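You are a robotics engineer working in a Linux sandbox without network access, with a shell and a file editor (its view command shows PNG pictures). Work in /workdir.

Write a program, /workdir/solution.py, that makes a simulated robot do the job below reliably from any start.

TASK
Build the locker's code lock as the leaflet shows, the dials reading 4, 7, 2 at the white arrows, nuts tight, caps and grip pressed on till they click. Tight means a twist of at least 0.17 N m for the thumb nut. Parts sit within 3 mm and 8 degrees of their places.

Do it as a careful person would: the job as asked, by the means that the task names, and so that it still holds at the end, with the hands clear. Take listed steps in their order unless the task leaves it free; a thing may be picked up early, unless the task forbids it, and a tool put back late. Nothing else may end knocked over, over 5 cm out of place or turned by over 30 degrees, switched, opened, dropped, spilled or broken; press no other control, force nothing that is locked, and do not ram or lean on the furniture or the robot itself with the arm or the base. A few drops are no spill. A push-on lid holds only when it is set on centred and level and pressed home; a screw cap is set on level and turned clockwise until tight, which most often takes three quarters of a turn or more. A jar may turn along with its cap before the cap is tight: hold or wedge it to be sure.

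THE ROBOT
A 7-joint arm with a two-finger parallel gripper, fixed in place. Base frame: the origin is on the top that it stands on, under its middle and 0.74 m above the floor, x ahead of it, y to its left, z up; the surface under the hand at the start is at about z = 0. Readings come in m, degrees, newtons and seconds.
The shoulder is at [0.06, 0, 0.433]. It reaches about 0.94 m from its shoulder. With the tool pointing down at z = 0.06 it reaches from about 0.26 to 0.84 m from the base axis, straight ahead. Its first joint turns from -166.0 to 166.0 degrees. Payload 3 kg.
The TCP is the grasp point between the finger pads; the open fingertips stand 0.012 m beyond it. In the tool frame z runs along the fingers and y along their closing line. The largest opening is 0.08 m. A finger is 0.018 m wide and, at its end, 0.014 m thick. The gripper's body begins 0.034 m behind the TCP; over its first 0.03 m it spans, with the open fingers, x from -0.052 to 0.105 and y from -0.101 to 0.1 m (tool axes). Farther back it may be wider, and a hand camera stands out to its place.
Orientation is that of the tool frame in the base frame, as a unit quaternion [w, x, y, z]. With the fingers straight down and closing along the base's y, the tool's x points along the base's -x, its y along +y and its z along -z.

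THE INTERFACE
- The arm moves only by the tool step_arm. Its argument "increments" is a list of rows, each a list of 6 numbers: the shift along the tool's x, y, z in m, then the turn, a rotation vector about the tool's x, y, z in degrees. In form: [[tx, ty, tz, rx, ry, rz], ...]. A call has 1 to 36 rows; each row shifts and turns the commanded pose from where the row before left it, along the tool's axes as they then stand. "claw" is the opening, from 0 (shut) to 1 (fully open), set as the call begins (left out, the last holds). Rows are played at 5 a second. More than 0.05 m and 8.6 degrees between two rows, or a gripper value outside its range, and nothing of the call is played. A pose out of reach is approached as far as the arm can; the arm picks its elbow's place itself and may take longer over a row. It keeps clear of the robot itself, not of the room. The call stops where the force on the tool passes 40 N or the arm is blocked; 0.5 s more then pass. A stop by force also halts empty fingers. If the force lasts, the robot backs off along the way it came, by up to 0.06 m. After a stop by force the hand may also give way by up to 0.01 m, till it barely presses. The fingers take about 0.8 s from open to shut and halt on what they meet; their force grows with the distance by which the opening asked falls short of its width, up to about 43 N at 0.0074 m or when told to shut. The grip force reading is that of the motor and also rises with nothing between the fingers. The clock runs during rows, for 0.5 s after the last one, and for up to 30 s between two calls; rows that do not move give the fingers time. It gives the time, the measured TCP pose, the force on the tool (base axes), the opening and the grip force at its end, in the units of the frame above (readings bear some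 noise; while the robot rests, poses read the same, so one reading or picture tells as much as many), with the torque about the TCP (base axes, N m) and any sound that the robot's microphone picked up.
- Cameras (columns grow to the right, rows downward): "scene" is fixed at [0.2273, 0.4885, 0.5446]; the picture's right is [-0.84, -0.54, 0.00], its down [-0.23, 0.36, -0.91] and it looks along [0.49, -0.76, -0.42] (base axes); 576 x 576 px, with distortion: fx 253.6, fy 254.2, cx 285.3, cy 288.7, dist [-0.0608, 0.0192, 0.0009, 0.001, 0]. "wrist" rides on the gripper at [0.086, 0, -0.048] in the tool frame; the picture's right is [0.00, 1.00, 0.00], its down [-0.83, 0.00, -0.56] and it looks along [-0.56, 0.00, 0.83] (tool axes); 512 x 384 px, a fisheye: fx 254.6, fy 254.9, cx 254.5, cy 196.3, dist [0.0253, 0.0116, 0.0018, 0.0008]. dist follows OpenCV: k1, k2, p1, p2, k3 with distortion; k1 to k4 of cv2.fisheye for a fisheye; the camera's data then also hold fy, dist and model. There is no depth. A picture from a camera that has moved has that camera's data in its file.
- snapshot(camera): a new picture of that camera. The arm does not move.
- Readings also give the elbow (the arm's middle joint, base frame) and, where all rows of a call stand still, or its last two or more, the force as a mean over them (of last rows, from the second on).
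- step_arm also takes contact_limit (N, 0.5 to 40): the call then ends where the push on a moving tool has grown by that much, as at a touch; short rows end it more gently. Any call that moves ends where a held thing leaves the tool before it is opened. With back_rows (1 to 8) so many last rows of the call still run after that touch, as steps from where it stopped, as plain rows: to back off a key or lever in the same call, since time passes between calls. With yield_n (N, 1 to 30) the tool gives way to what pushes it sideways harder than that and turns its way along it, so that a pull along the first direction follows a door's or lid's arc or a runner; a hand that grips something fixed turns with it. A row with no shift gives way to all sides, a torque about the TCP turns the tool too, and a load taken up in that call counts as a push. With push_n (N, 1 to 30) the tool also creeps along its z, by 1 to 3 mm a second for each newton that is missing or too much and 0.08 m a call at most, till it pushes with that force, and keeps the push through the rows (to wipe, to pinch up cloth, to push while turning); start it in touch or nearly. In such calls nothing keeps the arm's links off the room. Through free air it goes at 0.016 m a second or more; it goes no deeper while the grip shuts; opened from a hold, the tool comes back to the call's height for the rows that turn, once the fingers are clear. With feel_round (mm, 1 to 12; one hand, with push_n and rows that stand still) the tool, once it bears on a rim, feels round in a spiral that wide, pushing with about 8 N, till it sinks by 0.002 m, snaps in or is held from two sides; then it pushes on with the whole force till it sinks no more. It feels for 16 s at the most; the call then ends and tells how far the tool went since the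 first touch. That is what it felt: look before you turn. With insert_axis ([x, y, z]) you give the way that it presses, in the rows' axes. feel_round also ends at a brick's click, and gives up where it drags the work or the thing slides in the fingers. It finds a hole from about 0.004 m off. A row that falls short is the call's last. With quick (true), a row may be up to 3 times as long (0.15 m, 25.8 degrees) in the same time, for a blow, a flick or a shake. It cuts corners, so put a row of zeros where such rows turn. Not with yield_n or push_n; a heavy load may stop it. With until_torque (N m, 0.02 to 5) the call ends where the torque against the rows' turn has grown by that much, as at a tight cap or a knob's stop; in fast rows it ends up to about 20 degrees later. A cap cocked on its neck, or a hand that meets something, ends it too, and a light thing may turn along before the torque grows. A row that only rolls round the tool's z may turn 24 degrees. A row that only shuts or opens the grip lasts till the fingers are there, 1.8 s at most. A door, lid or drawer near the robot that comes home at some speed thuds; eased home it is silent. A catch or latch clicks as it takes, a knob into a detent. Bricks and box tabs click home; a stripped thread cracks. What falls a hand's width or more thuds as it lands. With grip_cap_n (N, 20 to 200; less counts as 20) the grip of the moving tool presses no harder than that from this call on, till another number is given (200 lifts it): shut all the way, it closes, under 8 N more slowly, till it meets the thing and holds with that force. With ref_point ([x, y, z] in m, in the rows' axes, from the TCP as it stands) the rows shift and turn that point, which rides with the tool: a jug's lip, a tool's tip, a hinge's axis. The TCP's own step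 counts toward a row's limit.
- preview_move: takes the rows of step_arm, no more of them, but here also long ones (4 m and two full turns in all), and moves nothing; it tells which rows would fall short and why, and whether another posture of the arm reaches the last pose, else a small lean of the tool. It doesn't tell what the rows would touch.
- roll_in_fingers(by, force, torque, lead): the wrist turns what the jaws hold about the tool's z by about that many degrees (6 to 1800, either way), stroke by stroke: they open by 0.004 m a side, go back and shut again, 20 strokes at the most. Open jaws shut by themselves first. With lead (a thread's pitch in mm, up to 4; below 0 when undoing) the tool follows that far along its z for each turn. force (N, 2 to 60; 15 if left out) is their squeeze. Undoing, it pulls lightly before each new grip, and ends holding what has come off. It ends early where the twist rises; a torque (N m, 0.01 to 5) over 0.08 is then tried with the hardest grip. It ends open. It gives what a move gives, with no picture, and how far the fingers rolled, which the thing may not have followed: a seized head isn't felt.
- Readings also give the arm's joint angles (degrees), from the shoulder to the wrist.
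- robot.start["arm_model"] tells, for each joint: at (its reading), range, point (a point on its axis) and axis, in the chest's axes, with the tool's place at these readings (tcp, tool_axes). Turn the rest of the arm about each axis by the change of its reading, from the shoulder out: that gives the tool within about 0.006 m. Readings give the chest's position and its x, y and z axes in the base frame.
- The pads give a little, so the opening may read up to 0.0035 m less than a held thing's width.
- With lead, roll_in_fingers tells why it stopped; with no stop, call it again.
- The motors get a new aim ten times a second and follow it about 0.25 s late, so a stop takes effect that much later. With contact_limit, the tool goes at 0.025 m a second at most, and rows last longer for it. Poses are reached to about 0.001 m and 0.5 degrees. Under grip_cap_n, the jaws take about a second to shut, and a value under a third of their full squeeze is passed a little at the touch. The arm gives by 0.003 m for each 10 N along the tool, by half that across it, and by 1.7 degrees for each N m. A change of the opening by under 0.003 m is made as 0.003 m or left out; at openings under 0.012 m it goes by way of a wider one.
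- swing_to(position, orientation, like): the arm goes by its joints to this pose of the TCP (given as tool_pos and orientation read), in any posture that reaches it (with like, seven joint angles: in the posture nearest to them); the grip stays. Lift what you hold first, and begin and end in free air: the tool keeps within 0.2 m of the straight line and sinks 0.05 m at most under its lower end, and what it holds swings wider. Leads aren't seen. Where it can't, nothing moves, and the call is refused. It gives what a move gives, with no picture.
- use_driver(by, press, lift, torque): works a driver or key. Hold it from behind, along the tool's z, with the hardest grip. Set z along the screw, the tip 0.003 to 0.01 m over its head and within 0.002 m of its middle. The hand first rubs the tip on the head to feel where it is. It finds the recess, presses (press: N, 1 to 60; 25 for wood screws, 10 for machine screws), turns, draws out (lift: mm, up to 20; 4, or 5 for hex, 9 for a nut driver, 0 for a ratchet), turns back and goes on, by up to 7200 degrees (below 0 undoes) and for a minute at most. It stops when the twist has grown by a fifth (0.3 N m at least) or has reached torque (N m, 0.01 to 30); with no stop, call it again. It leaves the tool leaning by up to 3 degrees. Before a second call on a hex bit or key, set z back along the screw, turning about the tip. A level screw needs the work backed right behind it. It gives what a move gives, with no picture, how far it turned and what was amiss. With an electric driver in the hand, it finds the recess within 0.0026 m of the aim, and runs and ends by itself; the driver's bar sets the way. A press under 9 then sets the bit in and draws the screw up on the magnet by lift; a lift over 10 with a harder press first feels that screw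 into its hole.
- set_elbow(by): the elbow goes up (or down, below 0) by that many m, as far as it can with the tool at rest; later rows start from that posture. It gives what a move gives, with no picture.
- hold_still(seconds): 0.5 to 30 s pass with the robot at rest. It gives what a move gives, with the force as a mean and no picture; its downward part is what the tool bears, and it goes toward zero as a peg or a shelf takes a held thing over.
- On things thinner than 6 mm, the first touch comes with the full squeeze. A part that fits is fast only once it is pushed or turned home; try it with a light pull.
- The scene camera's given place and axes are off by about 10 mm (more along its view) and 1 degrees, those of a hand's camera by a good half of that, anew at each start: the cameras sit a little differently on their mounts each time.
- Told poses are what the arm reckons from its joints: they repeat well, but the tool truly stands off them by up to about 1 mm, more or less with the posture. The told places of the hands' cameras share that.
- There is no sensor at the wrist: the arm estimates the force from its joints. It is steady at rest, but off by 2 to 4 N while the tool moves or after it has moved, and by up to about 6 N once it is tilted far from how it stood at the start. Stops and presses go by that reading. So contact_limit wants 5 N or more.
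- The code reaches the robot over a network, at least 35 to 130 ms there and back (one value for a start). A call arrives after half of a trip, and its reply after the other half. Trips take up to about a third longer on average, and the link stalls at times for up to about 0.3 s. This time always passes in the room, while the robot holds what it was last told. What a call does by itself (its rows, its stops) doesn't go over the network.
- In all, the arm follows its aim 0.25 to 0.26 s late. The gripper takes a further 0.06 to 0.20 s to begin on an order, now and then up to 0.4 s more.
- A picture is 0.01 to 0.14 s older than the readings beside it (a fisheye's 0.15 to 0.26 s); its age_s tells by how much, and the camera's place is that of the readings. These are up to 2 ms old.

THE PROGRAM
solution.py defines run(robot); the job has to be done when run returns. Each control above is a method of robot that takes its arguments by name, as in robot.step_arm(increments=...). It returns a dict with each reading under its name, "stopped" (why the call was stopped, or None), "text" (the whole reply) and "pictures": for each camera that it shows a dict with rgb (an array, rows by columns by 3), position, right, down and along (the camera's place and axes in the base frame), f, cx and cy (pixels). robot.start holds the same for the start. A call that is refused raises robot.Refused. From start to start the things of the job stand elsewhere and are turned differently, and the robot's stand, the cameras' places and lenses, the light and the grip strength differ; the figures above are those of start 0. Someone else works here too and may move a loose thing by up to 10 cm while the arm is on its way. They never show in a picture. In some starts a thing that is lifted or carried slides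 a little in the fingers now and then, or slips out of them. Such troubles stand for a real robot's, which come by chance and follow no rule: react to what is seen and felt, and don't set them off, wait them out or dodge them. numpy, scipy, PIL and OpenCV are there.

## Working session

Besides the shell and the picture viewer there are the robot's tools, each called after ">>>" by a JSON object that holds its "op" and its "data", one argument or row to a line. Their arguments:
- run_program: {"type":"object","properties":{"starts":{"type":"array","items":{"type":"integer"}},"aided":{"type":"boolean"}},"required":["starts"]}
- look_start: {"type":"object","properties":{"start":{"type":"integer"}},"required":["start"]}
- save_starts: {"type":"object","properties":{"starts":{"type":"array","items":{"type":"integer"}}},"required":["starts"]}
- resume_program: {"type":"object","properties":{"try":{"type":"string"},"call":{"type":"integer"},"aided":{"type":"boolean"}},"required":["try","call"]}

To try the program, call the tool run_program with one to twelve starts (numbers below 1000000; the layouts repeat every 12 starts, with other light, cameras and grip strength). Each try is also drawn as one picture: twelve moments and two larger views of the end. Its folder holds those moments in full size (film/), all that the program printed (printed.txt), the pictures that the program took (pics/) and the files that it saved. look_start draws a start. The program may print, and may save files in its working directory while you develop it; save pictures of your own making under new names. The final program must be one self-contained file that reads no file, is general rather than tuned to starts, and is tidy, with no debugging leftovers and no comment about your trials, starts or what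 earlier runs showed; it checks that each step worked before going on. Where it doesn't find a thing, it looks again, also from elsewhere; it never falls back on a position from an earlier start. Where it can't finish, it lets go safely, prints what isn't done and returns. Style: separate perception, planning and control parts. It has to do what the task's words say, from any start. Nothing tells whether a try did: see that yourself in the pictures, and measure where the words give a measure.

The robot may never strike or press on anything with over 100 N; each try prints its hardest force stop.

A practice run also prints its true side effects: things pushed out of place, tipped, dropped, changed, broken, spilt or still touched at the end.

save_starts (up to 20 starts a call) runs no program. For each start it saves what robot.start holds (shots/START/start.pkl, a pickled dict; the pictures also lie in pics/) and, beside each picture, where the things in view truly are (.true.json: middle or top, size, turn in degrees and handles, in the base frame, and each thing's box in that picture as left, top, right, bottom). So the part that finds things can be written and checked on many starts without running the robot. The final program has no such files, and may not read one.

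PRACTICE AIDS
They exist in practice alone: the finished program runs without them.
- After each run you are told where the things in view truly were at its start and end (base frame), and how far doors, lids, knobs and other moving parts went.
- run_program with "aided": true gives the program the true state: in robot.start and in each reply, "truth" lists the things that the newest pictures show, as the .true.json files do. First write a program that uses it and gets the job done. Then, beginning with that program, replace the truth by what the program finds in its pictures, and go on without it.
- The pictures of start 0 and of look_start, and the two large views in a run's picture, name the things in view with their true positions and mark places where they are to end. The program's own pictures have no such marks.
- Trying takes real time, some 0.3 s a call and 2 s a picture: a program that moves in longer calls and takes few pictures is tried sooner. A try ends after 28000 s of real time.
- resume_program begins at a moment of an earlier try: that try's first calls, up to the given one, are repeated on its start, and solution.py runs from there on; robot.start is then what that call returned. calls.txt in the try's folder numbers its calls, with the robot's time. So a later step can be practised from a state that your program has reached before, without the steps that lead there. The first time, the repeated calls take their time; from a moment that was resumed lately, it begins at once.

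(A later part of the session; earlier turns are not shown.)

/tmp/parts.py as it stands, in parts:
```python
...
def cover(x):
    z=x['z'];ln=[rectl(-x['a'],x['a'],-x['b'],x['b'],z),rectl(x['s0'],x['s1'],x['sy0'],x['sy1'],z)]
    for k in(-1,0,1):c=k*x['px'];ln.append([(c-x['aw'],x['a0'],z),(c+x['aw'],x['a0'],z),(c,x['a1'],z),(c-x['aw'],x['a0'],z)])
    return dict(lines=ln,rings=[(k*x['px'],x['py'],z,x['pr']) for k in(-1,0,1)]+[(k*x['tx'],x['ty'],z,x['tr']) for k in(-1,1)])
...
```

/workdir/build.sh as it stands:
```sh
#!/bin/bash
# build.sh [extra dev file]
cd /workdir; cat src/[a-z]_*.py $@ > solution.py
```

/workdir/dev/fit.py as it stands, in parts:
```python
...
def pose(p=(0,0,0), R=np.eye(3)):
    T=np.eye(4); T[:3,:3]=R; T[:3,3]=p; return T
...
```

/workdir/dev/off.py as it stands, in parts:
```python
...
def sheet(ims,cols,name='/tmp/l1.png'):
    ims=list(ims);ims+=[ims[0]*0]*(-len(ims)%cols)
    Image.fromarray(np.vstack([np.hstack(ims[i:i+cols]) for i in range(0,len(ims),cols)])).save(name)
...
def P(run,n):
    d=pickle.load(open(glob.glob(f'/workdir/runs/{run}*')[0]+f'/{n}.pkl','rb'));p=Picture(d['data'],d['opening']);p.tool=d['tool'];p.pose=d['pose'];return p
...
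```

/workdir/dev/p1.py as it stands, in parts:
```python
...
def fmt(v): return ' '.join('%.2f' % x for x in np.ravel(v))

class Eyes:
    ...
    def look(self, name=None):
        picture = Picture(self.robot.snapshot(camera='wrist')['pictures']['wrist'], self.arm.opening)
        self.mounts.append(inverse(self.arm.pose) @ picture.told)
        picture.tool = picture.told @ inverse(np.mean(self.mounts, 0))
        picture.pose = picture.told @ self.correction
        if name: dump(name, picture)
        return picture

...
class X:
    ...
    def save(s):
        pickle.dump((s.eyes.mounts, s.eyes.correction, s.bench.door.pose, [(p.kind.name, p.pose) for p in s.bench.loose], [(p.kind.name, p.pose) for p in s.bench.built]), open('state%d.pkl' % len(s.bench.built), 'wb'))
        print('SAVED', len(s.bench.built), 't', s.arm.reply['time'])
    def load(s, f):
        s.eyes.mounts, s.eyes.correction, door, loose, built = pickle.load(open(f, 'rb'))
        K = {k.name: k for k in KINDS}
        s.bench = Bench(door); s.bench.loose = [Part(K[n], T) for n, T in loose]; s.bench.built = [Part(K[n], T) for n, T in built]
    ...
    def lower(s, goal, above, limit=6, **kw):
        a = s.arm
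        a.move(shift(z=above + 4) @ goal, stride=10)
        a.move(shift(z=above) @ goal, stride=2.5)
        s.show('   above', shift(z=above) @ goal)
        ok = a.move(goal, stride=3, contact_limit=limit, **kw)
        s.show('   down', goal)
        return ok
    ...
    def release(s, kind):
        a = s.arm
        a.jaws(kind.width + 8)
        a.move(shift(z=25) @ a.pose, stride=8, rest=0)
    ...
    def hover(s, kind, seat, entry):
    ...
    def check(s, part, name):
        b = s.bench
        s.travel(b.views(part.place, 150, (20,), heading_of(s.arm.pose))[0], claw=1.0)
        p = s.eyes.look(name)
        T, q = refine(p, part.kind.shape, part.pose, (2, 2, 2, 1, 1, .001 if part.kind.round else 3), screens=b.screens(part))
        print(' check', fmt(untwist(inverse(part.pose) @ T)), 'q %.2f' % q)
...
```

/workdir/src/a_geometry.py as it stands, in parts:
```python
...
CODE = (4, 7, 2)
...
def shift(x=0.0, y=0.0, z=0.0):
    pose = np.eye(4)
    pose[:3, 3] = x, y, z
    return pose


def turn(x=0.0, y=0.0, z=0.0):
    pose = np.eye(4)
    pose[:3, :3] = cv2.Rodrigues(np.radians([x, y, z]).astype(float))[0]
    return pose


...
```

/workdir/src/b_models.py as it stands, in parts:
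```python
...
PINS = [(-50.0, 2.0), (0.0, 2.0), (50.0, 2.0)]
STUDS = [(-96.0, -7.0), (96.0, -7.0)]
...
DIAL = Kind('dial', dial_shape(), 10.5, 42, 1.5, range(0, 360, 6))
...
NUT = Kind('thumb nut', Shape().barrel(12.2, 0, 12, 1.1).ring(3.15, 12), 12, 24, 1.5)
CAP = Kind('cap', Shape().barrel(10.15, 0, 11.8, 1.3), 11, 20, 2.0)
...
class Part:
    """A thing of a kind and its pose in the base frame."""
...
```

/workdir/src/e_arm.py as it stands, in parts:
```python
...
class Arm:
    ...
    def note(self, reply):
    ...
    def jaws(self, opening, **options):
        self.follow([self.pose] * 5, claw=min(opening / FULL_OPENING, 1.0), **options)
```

```bash
cd /workdir
cat > dev/x6.py <<'E'


def sounds(a): return [l for l in a.text.split('\n') if l.split(':')[0] not in ('time','tool_pos','orientation','wrist_force','mean force','torque','opening','gripper_force','joint angles','elbow','chest position','chest axes',"joints allow a turn about the tool's z of")]
def run(robot):
    x = X(robot); a = x.arm
    x.load('/workdir/runs/011_start10/state5.pkl'); b = x.bench
    b.loose = [p for p in b.loose if p.kind is not NUT]
    b.built.append(Part(NUT, b.door.pose @ shift(*STUDS[0], 37.5)))
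    for pin, digit in zip(PINS, CODE):
        part, tool, rise = x.hover(DIAL, shift(*pin, 37.5) @ turn(z=-36 * digit), 50)
        x.lower(shift(z=-2) @ tool, rise + 4)
        x.release(DIAL); b.built.append(part); x.check(part, 'check%d' % len(b.built))
    x.save()
    for i, pin in enumerate(PINS):
        part, tool, rise = x.hover(CAP, shift(*pin, 50), 60)
        x.lower(shift(z=-2) @ tool, rise + 4)
        if i == 0:
            for k in range(16):
                a.note(robot.step_arm(increments=[[0, 0, 0.001, 0, 0, 0], [0] * 6]))
                print(k, 'z %.1f' % (a.pose[2, 3] - tool[2, 3]), fmt(a.force), a.opening, sounds(a))
                if a.force[2] > 33: break
        else:
            a.note(robot.step_arm(increments=[[0] * 6] * 12, push_n=(15, 30)[i - 1]))
            print('push z %.1f' % (a.pose[2, 3] - tool[2, 3]), fmt(a.force), a.opening, sounds(a))
        x.eyes.look('cap%d' % i)
        x.release(CAP); b.built.append(part); x.check(part, 'check%d' % len(b.built))
    x.save()
E
./build.sh dev/p1.py dev/x6.py; tail -1 runs/016_start10/calls.txt
```

```text
301 594.5 s step_arm
```

>>> {"op": "resume_program", "data": {
  "try": "013_start10",
  "call": 142
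}}

```text
start 10: the program ran to its end; ended at 611 s after 123 calls; force stops 0; side effects: none; picture: runs/017_start10/film.png
truly, at the start (base frame, m): small locker door middle [0.459, 0.072, 0.042], turned -134.0 degrees; lock bolt middle [0.765, 0.213, 0.035], turned -134.0 degrees; lock cover middle [0.387, -0.221, 0.024], turned -134.0 degrees; notched wheel middle [0.563, 0.236, 0.029], turned -84.0 degrees; number dial middle [0.369, -0.106, 0.018], turned -114.0 degrees; notched wheel middle [0.613, 0.187, 0.029], turned -169.0 degrees; number dial middle [0.32, -0.156, 0.018], turned 146.0 degrees; notched wheel middle [0.663, 0.139, 0.029], turned -34.0 degrees; number dial middle [0.271, -0.206, 0.018], turned -4.0 degrees; dial cap middle [0.315, -0.053, 0.019], turned -134.0 degrees; dial cap middle [0.273, -0.096, 0.019], turned -134.0 degrees; dial cap middle [0.231, -0.139, 0.019], turned -134.0 degrees; thumb nut middle [0.676, 0.238, 0.019], turned -134.0 degrees; thumb nut middle [0.721, 0.284, 0.019], turned -134.0 degrees; bolt grip middle [0.626, 0.286, 0.021], turned -134.0 degrees; cream work board middle [0.48, 0.051, 0.01], turned -134.0 degrees
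truly, at the end (base frame, m): small locker door middle [0.459, 0.072, 0.042], turned -134.0 degrees; lock bolt middle [0.434, 0.097, 0.046], turned -134.0 degrees; lock cover middle [0.453, 0.078, 0.046], turned -135.0 degrees; notched wheel middle [0.495, 0.106, 0.046], turned -135.0 degrees; number dial middle [0.426, 0.035, 0.056], turned 153.0 degrees; number dial middle [0.46, 0.071, 0.056], turned -28.0 degrees; number dial middle [0.495, 0.106, 0.056], turned 81.0 degrees; dial cap middle [0.425, 0.035, 0.069], turned -136.0 degrees; dial cap middle [0.46, 0.071, 0.069], turned -138.0 degrees; dial cap middle [0.231, -0.139, 0.019], turned -134.0 degrees; thumb nut middle [0.521, 0.146, 0.056], turned 140.0 degrees; thumb nut middle [0.761, 0.32, 0.019], turned -145.0 degrees; bolt grip middle [0.626, 0.286, 0.021], turned -134.0 degrees; cream work board middle [0.48, 0.051, 0.01], turned -134.0 degrees; code lock leaflet middle [0.753, -0.081, 0.133], turned -135.0 degrees
down err 0.42 -0.33 0.30 F 0.00 0.90 0.50 op 0.0 
0 z -2.7 -0.50 0.40 0.80 0.0 []
1 z -3.6 0.00 0.30 0.80 0.0 []
2 z -4.6 1.10 0.30 0.90 0.0 []
3 z -5.9 0.80 0.60 1.20 0.0 []
4 z -7.0 0.80 0.40 0.90 0.0 []
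5 z -7.9 0.90 -0.30 0.50 0.0 []
6 z -8.8 0.90 -0.70 0.30 0.0 []
7 z -10.0 0.90 0.10 -0.10 0.0 []
8 z -11.2 1.00 -0.20 0.30 0.0 []
9 z -11.9 1.40 -0.10 0.50 0.0 []
10 z -13.0 1.80 -0.10 1.00 0.0 []
11 z -14.1 1.80 0.10 1.20 0.0 []
12 z -15.2 2.10 0.90 1.30 0.0 []
13 z -16.3 1.40 0.90 1.30 0.0 []
14 z -17.1 1.30 1.00 1.20 0.0 []
15 z -18.3 0.90 1.30 1.00 0.0 []
  ELBOW -154 [-46.1, 34.2, 52.1, 136.8, -54.2, 32.7, 49.4]
 check 0.69 -1.00 -0.27 0.03 -0.01 0.00 q 0.70
  ELBOW -141 [-67.9, 30.2, 34.8, 155.5, -66.2, 27.9, 31.0]
 inspect cap -0.02 0.56 0.08 0.00 q 0.99
  travel err -0.71 -1.11 -0.11 F 1.30 0.70 1.40 op 30.5 
  ELBOW -173 [-73.9, 38.9, 24.1, 155.2, -127.2, 19.1, 73.2]
   above err -0.01 0.29 0.39 F 1.20 1.00 0.80 op 30.5 
   down err 0.09 -0.31 -0.21 F 1.00 0.80 1.60 op 30.5 
   shut err 0.09 -0.31 -0.21 F 1.00 0.90 1.60 op 19.5 
   in hand 0.04 -0.32 0.13 0.05 0.13 -0.00 q 0.88
  ELBOW -179 [-48.4, 39.4, 44.3, 143.0, -76.7, 27.3, 63.3]
   in hand -0.09 -0.40 0.18 0.07 0.24 -0.00 q 0.88
   door 0.03 0.69 -0.88 0.28 -0.10 0.02 q 0.93 heading 135
   above err 1.38 0.78 2.08 F 1.80 1.80 6.10 op 19.5 
   down err 0.68 0.68 14.58 F 1.90 1.80 -0.80 op 19.5 stopped in row 3: the force on the tool 
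push z 0.9 -3.10 -0.80 17.00 19.2 ['heard: snap']
  ELBOW -165 [-57.7, 33.1, 57.4, 143.5, -60.1, 31.8, 50.3]
 check -0.60 0.20 0.58 0.01 -0.13 -0.00 q 0.97
  travel err 0.79 -0.22 1.97 F 1.80 3.20 0.30 op 80.0 
  ELBOW -157 [-66.6, 31.0, 36.6, 155.0, -92.1, 18.3, 57.5]
 inspect cap 0.10 1.05 -0.01 0.00 q 0.99
  ELBOW -195 [-68.2, 41.7, 30.2, 153.6, -118.3, 22.4, 74.9]
   above err -0.00 -0.61 0.08 F 1.80 1.10 0.80 op 30.5 
   down err -0.10 -0.01 0.28 F 1.10 0.20 1.10 op 30.5 
   shut err -0.10 -0.11 0.28 F 1.00 0.30 1.50 op 19.5 
   in hand 0.02 -0.28 0.40 0.04 0.00 0.00 q 0.95
  ELBOW -179 [-56.1, 36.4, 44.2, 149.0, -83.4, 24.4, 64.1]
   in hand -0.05 -0.25 0.35 0.04 0.64 0.00 q 0.92
   door 0.11 0.63 -0.42 0.17 -0.04 -0.05 q 0.95 heading 135
   above err 0.06 0.44 0.36 F 0.40 0.90 0.40 op 19.5 
   down err 0.26 0.04 3.86 F 1.00 0.80 0.70 op 19.5 stopped in row 5: the force on the tool 
push z -0.6 -3.70 -2.00 29.40 19.2 ['heard: snap']
  ELBOW -156 [-67.0, 28.7, 59.8, 150.4, -61.7, 28.0, 47.6]
 check -0.72 0.47 0.39 0.07 -0.08 -0.00 q 0.96
SAVED 12 t 610.9
```

```bash
cd /workdir && grep -v ELBOW runs/017_start10/printed.txt | head -42 | cut -c1-130; cat > /tmp/t.py <<'E'
exec(open('/workdir/dev/off.py').read())
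ims=[P('017',n).data['rgb'] for n in ('hover6','check9','inspect9','held9','cap2','check12')]
sheet(ims,3)
E
python3 /tmp/t.py
```

```text
  travel err -0.55 0.33 2.07 F 1.70 2.20 -1.00 op 80.0 
 inspect dial 0.56 0.39 0.06 0.01 q 0.88
   above err 0.11 -0.00 -0.29 F 0.80 2.00 0.00 op 52.0 
   down err 0.51 0.60 -0.19 F 1.30 1.10 0.20 op 52.0 
   shut err 0.51 -0.20 -0.19 F 1.10 1.40 -0.40 op 40.8 
   in hand 0.69 -0.50 -0.39 0.01 -0.79 -0.08 q 0.68
  travel err -1.36 1.19 1.67 F 0.40 0.10 -0.30 op 40.8 
   in hand 0.81 -0.47 -0.33 0.16 -0.42 -0.54 q 0.68
   door -0.41 -0.33 0.42 -0.17 0.46 -0.09 q 0.84 heading -120
   above err -0.28 0.64 0.47 F 1.50 0.50 -0.60 op 40.8 
   down err 0.22 0.14 1.97 F 1.50 0.50 0.90 op 40.8 stopped in row 7: the force on the tool 
 check -0.43 0.01 1.01 -0.00 0.24 -0.93 q 0.90
 inspect dial -0.43 -0.93 -0.13 0.04 q 0.82
   above err -0.31 -0.54 -0.20 F 2.10 1.20 1.20 op 51.7 
   down err 0.49 0.06 0.30 F 2.30 0.60 1.80 op 51.7 
   shut err 0.39 -0.14 0.40 F 1.20 0.70 -0.20 op 40.8 
   in hand 0.29 -0.29 -0.45 0.09 -0.59 0.65 q 0.73
   in hand 0.61 -0.11 -0.61 0.10 -0.41 -0.59 q 0.67
   door 0.26 -1.23 -0.13 -0.20 -0.24 0.00 q 0.82 heading -48
   above err -0.26 0.61 -0.30 F 0.30 -0.30 0.30 op 40.8 
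   down err -0.36 0.51 14.60 F 0.10 -0.10 0.20 op 40.8 stopped in row 3: the force on the tool 
 check -1.76 -1.32 -2.05 0.40 -0.48 1.22 q 0.57
 inspect dial 0.02 0.51 0.30 -0.17 q 0.80
   above err 0.28 -0.05 0.27 F 1.70 0.90 0.50 op 51.7 
   down err -0.22 -0.15 0.07 F 1.10 0.20 0.20 op 51.7 
   shut err -0.22 -0.15 0.07 F 1.30 0.30 0.60 op 40.8 
   in hand 0.26 0.15 -0.45 -0.07 -0.28 -0.22 q 0.73
   in hand 0.23 0.05 -0.34 -0.11 -0.52 -1.36 q 0.66
   door -0.79 -0.54 -0.39 -0.01 -0.03 -0.03 q 0.96 heading 168
   above err 0.28 -0.00 0.33 F 1.40 0.40 0.70 op 40.8 
   down err 0.18 0.30 3.53 F 2.80 0.90 1.00 op 40.8 stopped in row 7: the force on the tool 
 check 0.19 -0.25 2.10 0.40 -0.26 -1.05 q 0.89
SAVED 9 t 502.8
 inspect cap -0.53 0.74 0.25 0.00 q 0.97
  travel err 16.02 0.57 10.63 F 2.00 0.80 1.00 op 30.0 
   above err 16.02 0.47 18.63 F 2.00 1.00 1.10 op 30.0 
   down err 16.02 0.37 29.13 F 2.00 1.00 1.10 op 30.0 
   shut err 16.02 0.47 29.13 F 2.00 1.00 1.20 op 0.0 
   in hand 0.03 0.51 0.12 -0.32 0.49 -0.00 q 0.97
   in hand -0.07 -0.11 -0.01 0.07 -0.45 0.00 q 0.33
   door 0.01 0.62 -0.96 0.27 -0.19 0.02 q 0.89 heading 135
   above err 0.12 0.17 0.50 F 0.80 0.90 0.70 op 0.0 
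```

View /tmp/l1.png

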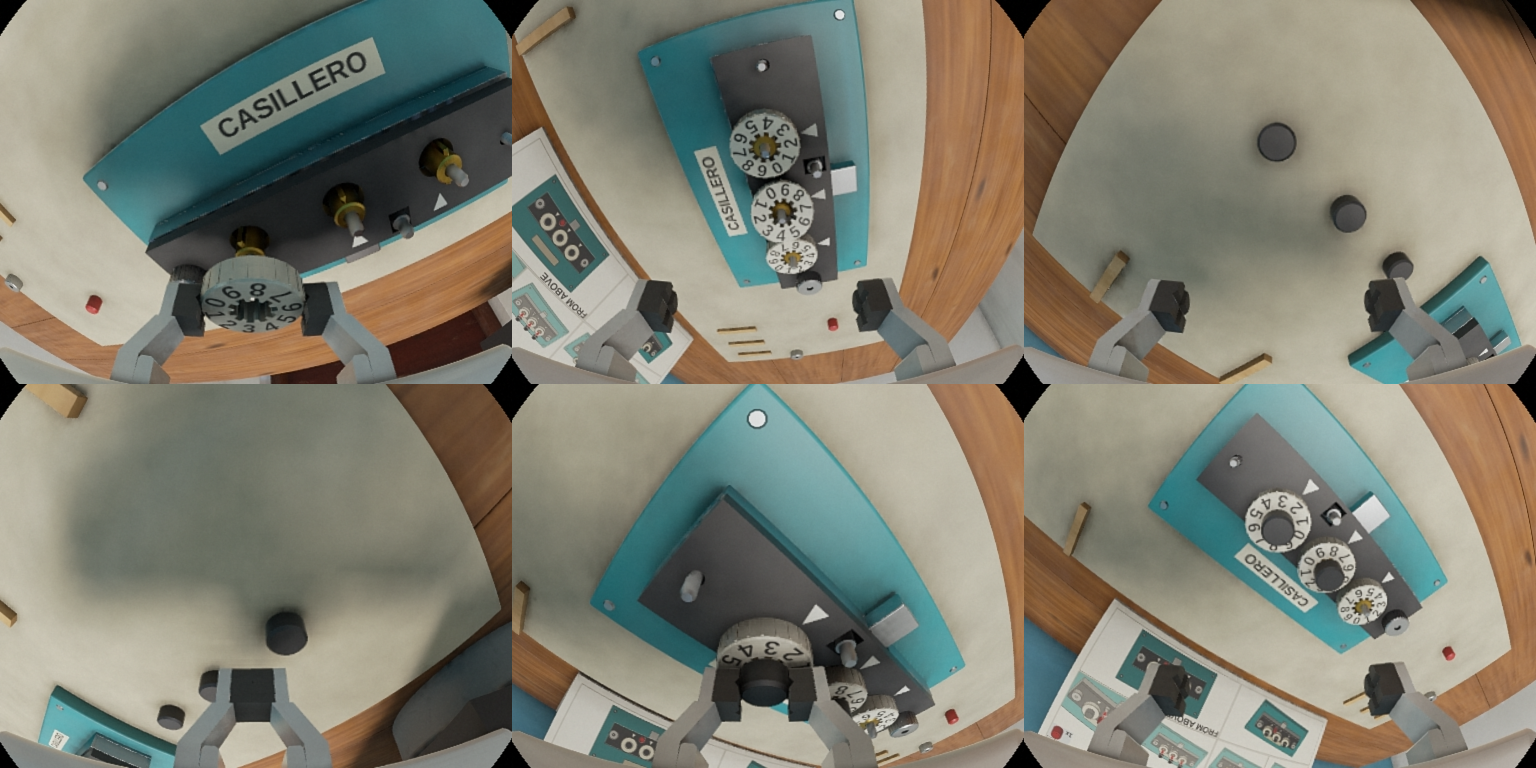

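```bash
cd /workdir && ls . src dev && wc -l src/*.py dev/*.py && cat build.sh && cat src/a_geometry.py src/b_models.py
```

```text
.:
build.sh
dev
pics
runs
shots
solution.py
src
start0

dev:
base.py
cam.py
e1.py
fit.py
off.py
p1.py
x1.py
x2.py
x3.py
x4.py
x5.py
x6.py

src:
a_geometry.py
b_models.py
c_perception.py
d_planning.py
e_arm.py
  202 src/a_geometry.py
  125 src/b_models.py
  295 src/c_perception.py
  171 src/d_planning.py
   39 src/e_arm.py
   46 dev/base.py
   27 dev/cam.py
   39 dev/e1.py
  127 dev/fit.py
   26 dev/off.py
  166 dev/p1.py
   14 dev/x1.py
   39 dev/x2.py
    8 dev/x3.py
   23 dev/x4.py
   23 dev/x5.py
   27 dev/x6.py
 1397 total
#!/bin/bash
# build.sh [extra dev file]
cd /workdir; cat src/[a-z]_*.py $@ > solution.py
"""Builds the locker's code lock as its leaflet shows.

Lengths are in mm and angles in degrees; a pose is a 4 x 4 matrix. The door's frame has its
origin under the door's middle, on the work board, x along the row of dials and -y towards
the bolt's tongue. A part's frame has its origin in the middle of its underside.
"""
import itertools

import cv2
import numpy as np
from scipy.spatial.transform import Rotation

CODE = (4, 7, 2)


class Unfinished(Exception):
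    """A step could not be done."""


# ============================================================================ geometry

inverse = np.linalg.inv
length = np.linalg.norm


def shift(x=0.0, y=0.0, z=0.0):
    pose = np.eye(4)
    pose[:3, 3] = x, y, z
    return pose


def turn(x=0.0, y=0.0, z=0.0):
    pose = np.eye(4)
    pose[:3, :3] = cv2.Rodrigues(np.radians([x, y, z]).astype(float))[0]
    return pose


def twist(values):
    """The pose for a shift followed by a rotation vector."""
    return shift(*values[:3]) @ turn(*values[3:])


def untwist(pose):
    return np.r_[pose[:3, 3], Rotation.from_matrix(pose[:3, :3]).as_rotvec(degrees=True)]


def carry(pose, points):
    return np.asarray(points, float) @ pose[:3, :3].T + pose[:3, 3]


def wrap(angle, period=360.0):
    return (angle + period / 2) % period - period / 2


def yaw_of(pose):
    return np.degrees(np.arctan2(pose[1, 0], pose[0, 0]))


def tilt_of(pose):
    return np.degrees(np.arccos(np.clip(pose[2, 2], -1, 1)))


def circle(radius, z=0.0, count=24, start=0.0, end=360.0):
    angles = np.radians(start + (end - start) * (np.arange(count) + 0.5) / count)
    return np.c_[radius * np.cos(angles), radius * np.sin(angles), np.full(count, z)]


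def rectangle(x0, x1, y0, y1):
    return [(x0, y0), (x1, y0), (x1, y1), (x0, y1), (x0, y0)]


class Shape:
    """A rigid thing: the edges that show in pictures, and the solids that hide and hit."""

    def __init__(self, spacing=1.2):
        self.spacing = spacing
        self.points = np.zeros((0, 3))
        self.tangents = np.zeros((0, 3))
        self.faces = np.zeros((0, 2, 3))
        self.sharp = np.zeros(0, bool)
        self.blocks = []
        self.barrels = []

    def _add(self, points, tangents, one_face, other_face, sharp):
        faces = np.stack([np.broadcast_to(face, points.shape) for face in (one_face, other_face)], 1)
        self.points = np.vstack([self.points, points])
        self.tangents = np.vstack([self.tangents, np.broadcast_to(tangents, points.shape)])
        self.faces = np.vstack([self.faces, faces])
        self.sharp = np.r_[self.sharp, [sharp] * len(points)]

    def _between(self, start, end):
        start, end = np.array(start, float), np.array(end, float)
        span = length(end - start)
        count = max(1, round(span / self.spacing))
        margin = min(0.8 / span, 0.3)
        along = margin + (1 - 2 * margin) * (np.arange(count)[:, None] + 0.5) / count
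        return start + (end - start) * along, (end - start) / span

    def line(self, corners, face):
        """Edges in a face whose outward normal is given."""
        for start, end in zip(corners[:-1], corners[1:]):
            self._add(*self._between(start, end), face, face, True)
        return self

    def outline(self, corners, z, bottom=None, sharp=True):
        """The edges of a level face, anticlockwise, and the foot of the walls under it."""
        for start, end in zip(corners[:-1], corners[1:]):
            points, tangent = self._between((*start, z), (*end, z))
            wall = (tangent[1], -tangent[0], 0)
            self._add(points, tangent, wall, (0, 0, 1), sharp)
            if bottom is not None:
                self._add(points + (0, 0, bottom - z), tangent, wall, (0, 0, -1), False)
        return self

    def ring(self, radius, z, at=(0, 0), slopes=((0, 1), (0, 1)), sharp=True, arc=(0, 360)):
        """A circular edge; slopes are the normals (outward, upward) of its two faces."""
        count = max(12, round(np.radians(arc[1] - arc[0]) * radius / self.spacing))
        outward = circle(1, 0, count, *arc)
        faces = [outward * out + (0, 0, up) for out, up in slopes]
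        self._add(outward * radius + (*at, z), np.cross((0, 0, 1), outward), *faces, sharp)
        return self

    def barrel(self, radius, bottom, top, chamfer=0.0, at=(0, 0), arc=(0, 360)):
        """An upright cylinder with a chamfered top."""
        self.barrels.append((*at, radius, bottom, top - chamfer))
        self.ring(radius, bottom, at, ((1, 0), (0, -1)), False, arc)
        if chamfer:
            self.ring(radius, top - chamfer, at, ((1, 0), (1, 1)), False, arc)
            return self.ring(radius - chamfer, top, at, ((1, 1), (0, 1)), False, arc)
        return self.ring(radius, top, at, ((1, 0), (0, 1)), True, arc)

    def block(self, x0, x1, y0, y1, z0, z1):
        self.blocks.append((np.array([x0, y0, z0], float), np.array([x1, y1, z1], float)))
        return self

    def edges(self, eye):
        """Points and directions of the edges that show from the eye."""
        facing = np.einsum('nfk,nk->nf', self.faces, eye - self.points) > 0
        shown = np.where(self.sharp, facing.any(1), facing[:, 0] != facing[:, 1])
        points, tangents = [self.points[shown]], [self.tangents[shown]]
        for x, y, radius, bottom, top in self.barrels:
            distance = np.hypot(eye[0] - x, eye[1] - y)
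            if distance < 2 * radius:
                continue
            for side in (-1, 1):
                angle = np.arctan2(eye[1] - y, eye[0] - x) + side * np.arccos(radius / distance)
                foot = x + radius * np.cos(angle), y + radius * np.sin(angle)
                line, tangent = self._between((*foot, bottom), (*foot, top))
                points.append(line)
                tangents.append(np.broadcast_to(tangent, line.shape))
        points, tangents = np.vstack(points), np.vstack(tangents)
        seen = ~self.hides(eye, points, -0.3)
        return points[seen], tangents[seen]

    def hides(self, eye, points, grow):
        """Which points lie behind the solids, grown by a margin, as seen from the eye."""
        rays = eye - points
        rays = np.where(np.abs(rays) < 1e-9, 1e-9, rays)
        hidden = np.zeros(len(points), bool)
        for low, high in self.blocks:
            one, other = (low - grow - points) / rays, (high + grow - points) / rays
            enter, leave = np.minimum(one, other).max(1), np.maximum(one, other).min(1)
            hidden |= np.maximum(enter, 0) < np.minimum(leave, 1)
        for x, y, radius, bottom, top in self.barrels:
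            offsets = points[:, :2] - (x, y)
            a = (rays[:, :2] ** 2).sum(1)
            b = (offsets * rays[:, :2]).sum(1)
            root = np.sqrt(np.maximum(b * b - a * ((offsets ** 2).sum(1) - (radius + grow) ** 2), 0))
            one, other = (bottom - grow - points[:, 2]) / rays[:, 2], (top + grow - points[:, 2]) / rays[:, 2]
            enter = np.maximum((-b - root) / a, np.minimum(one, other))
            leave = np.minimum((-b + root) / a, np.maximum(one, other))
            hidden |= np.maximum(enter, 0) < np.minimum(leave, 1)
        return hidden

    def distance(self, points):
        """How far each point lies outside the solids (below zero: inside)."""
        nearest = np.full(len(points), np.inf)
        beyond = [np.maximum(low - points, points - high) for low, high in self.blocks]
        for x, y, radius, bottom, top in self.barrels:
            beyond.append(np.c_[np.hypot(points[:, 0] - x, points[:, 1] - y) - radius,
                                np.maximum(bottom - points[:, 2], points[:, 2] - top)])
        for gaps in beyond:
            nearest = np.minimum(nearest, length(np.maximum(gaps, 0), axis=1) + np.minimum(gaps.max(1), 0))
        return nearest

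    def tops(self, spacing):
        """Points along the upper edges of the solids, and more thinly over their upper faces."""
        def steps(low, high, step):
            return np.linspace(low, high, 1 + int(np.ceil((high - low) / step)))

        points = [circle(radius * share, top, max(8, int(6 * radius * share / spacing))) + (x, y, 0)
                  for x, y, radius, _, top in self.barrels for share in (1.0, 0.5)]
        for (x0, y0, _), (x1, y1, top) in self.blocks:
            for xs, ys in ((steps(x0, x1, spacing), (y0, y1)), ((x0, x1), steps(y0, y1, spacing)),
                           (steps(x0, x1, 3 * spacing), steps(y0, y1, 3 * spacing))):
                points.append(list(itertools.product(xs, ys, [top])))
        return np.vstack(points)

    def corners(self):
        return np.array([corner for low, high in self.blocks for corner in itertools.product(*zip(low, high))])


# ============================================================================ the things

CASE_FLOOR, CASE_TOP, COVER_TOP, PIN_TOP, STUD_TOP = 17.0, 29.5, 37.5, 60.0, 49.0
PINS = [(-50.0, 2.0), (0.0, 2.0), (50.0, 2.0)]
STUDS = [(-96.0, -7.0), (96.0, -7.0)]
POST = (25.0, 8.7)
POST_TOP, POST_SHOULDER = 33.0, 22.5
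BOARD = (-420.0, 420.0, -135.0, 195.0)
FINGER_TIP, FINGER_HALF_WIDTH, FULL_OPENING = 12.0, 9.0, 80.0


def door_shape():
    shape = Shape(3.0).block(-129, 129, -74, 74, 0, 13.5)
    shape.outline(rectangle(-129.8, 129.8, -74.7, 74.7), 12.6, bottom=0, sharp=False)
    shape.outline(rectangle(-45, 45, 41, 59), 14.3)
    shape.outline([(-13, -37), (-13, -34), (-84, -34), (-84, 20), (84, 20), (84, -34), (13, -34),
                   (13, -37), (108, -37), (108, 23), (-108, 23), (-108, -37), (-13, -37)], CASE_TOP)
    shape.line([(x, y, CASE_FLOOR) for x, y in rectangle(-84, 84, -34, 20)[1:]], (0, 0, 1))
    shape.block(-108, 108, -37, 23, 13.5, CASE_FLOOR)
    for wall in ((-108, -13, -37, -34), (13, 108, -37, -34), (-108, 108, 20, 23),
                 (-108, -84, -37, 23), (84, 108, -37, 23)):
        shape.block(*wall, CASE_FLOOR, CASE_TOP)
    for pin in PINS:
        shape.barrel(3, CASE_FLOOR, PIN_TOP, 1, pin)
    for stud in STUDS:
        shape.barrel(3, CASE_TOP, STUD_TOP, 1, stud)
    return shape


def bolt_shape():
    shape = Shape(1.6).block(-66, 66, 3.7, 13.7, 0, 9).block(-12, 12, -24, 3.7, 0, 9)
    shape.outline([(-12, 3.7), (-12, -24), (12, -24), (12, 3.7), (66, 3.7), (66, 13.7), (-66, 13.7),
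                   (-66, 3.7), (-12, 3.7)], 9, bottom=0)
    for x, _ in PINS:
        shape.block(x - 3, x + 3, 13.7, 23.6, 0, 7)
        shape.outline([(x + 3, 14.5), (x + 3, 23.6), (x - 3, 23.6), (x - 3, 14.5)], 7)
    return shape.barrel(5, 9, POST_SHOULDER, 0, POST).barrel(3.5, POST_SHOULDER, POST_TOP, 1, POST)


def wheel_shape():
    shape = Shape().barrel(17, 0, 7, arc=(-75, 255)).barrel(7, 7, 33, 0.8).ring(3.25, 33)
    shape.outline([(-4.1, -16.5), (-4.1, -10), (4.1, -10), (4.1, -16.5)], 7)
    return shape.block(-1.2, 1.2, -9.1, 9.1, 7, 31)


def cover_shape():
    shape = Shape(2.2).block(-108, 108, -29, 29, 0, 8)
    shape.outline(rectangle(-108, 108, -29, 29), 8, bottom=0).outline(rectangle(19, 31, -26, -11), 8)
    for x, _ in PINS:
        shape.ring(10, 8, (x, 10))
        shape.outline([(x - 4.8, -23.2), (x + 4.8, -23.2), (x, -11.8), (x - 4.8, -23.2)], 8)
    for x, _ in STUDS:
        shape.ring(3.4, 8, (x, 1))
    return shape


def dial_shape():
    shape = Shape().barrel(21, 0, 10.5)
    for digit in range(10):
        slot = carry(turn(z=36 * digit), [(-1.6, -7.3, 10.5), (-1.6, -9.9, 10.5), (1.6, -9.9, 10.5), (1.6, -7.3, 10.5)])
        shape.line(slot, (0, 0, 1))
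    return shape


def finger_shape(opening):
    """The fingers in the tool's frame, with the edges of the pads that face the camera."""
    shape = Shape()
    for side in (-1, 1):
        inner, back, outer = (side * (opening / 2 + depth) for depth in (0.0, 9.3, 14.3))
        shape.line([(9, inner, 9.4), (9, outer, 9.4), (9, outer, -6)], (1, 0, 0))
        shape.line([(9, back, 8), (9, back, -6)], (1, 0, 0))
        for near, far, top, bottom in ((0, 14, -8.5, 9.1), (9, 20, -16, -8), (12, 26, -36, -16)):
            shape.block(-9, 8.8, *sorted((side * (opening / 2 + near), side * (opening / 2 + far))), top, bottom)
    return shape


def hand_shape(opening):
    """The room that the hand takes up, in the tool's frame."""
    shape = Shape()
    for side in (-1, 1):
        for near, far, top, bottom in ((0, 14.5, -6, FINGER_TIP), (3, 21, -14, -6), (8, 29, -34, -14)):
            shape.block(-FINGER_HALF_WIDTH, FINGER_HALF_WIDTH,
                        *sorted((side * (opening / 2 + near), side * (opening / 2 + far))), top, bottom)
    shape.block(-20, 20, -95, 95, -42, -34).block(-24, 24, -101, 101, -60, -42).block(-32, 32, -103, 103, -100, -60)
    shape.block(-53, -30, -20, 20, -88, -45).block(72, 112, -15, 15, -85, -38).block(30, 80, -8, 8, -112, -65)
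    return shape.barrel(55, -260, -100)


class Kind:
    """One kind of loose part.

    It is found by its level face at the height face, lying at one of the heights rests. The
    jaws close across width, on one of the places grasp_at, with their tips at the height tips
    and the hand at one of the headings. A part without headings is round.
    """

    def __init__(self, name, shape, face, width, tips, headings=(), grasp_at=((0, 0),), rests=(0.0,)):
        self.name, self.shape, self.face, self.width, self.tips = name, shape, face, width, tips
        self.headings, self.grasp_at, self.rests = headings, grasp_at, rests
        self.round = not headings
        self.tops = shape.tops(4.0)
        self.height = self.tops[:, 2].max()
        self.radius = length(self.tops[:, :2], axis=1).max()


DOOR = Kind('door', door_shape(), 14, 150, 0, (0,))
COVER = Kind('cover', cover_shape(), 8, 58, 0.8, (0, 180), ((0, 0), (-20, 0), (20, 0)), (8.0, 0.0))
BOLT = Kind('bolt', bolt_shape(), 9, 10, 13.7, range(0, 360, 15), (POST,), (6.0, 0.0))
DIAL = Kind('dial', dial_shape(), 10.5, 42, 1.5, range(0, 360, 6))
WHEEL = Kind('wheel', wheel_shape(), 7, 14, 16, (75, 90, 105, 255, 270, 285))
NUT = Kind('thumb nut', Shape().barrel(12.2, 0, 12, 1.1).ring(3.15, 12), 12, 24, 1.5)
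CAP = Kind('cap', Shape().barrel(10.15, 0, 11.8, 1.3), 11, 20, 2.0)
GRIP = Kind('grip', Shape().barrel(7.9, 0, 16.1, 1.3), 15, 16, 9.7)
KINDS = (COVER, BOLT, DIAL, WHEEL, NUT, CAP, GRIP)


class Part:
    """A thing of a kind and its pose in the base frame."""

    def __init__(self, kind, pose):
        self.kind, self.pose = kind, pose

    @property
    def place(self):
        return self.pose[:3, 3]
```

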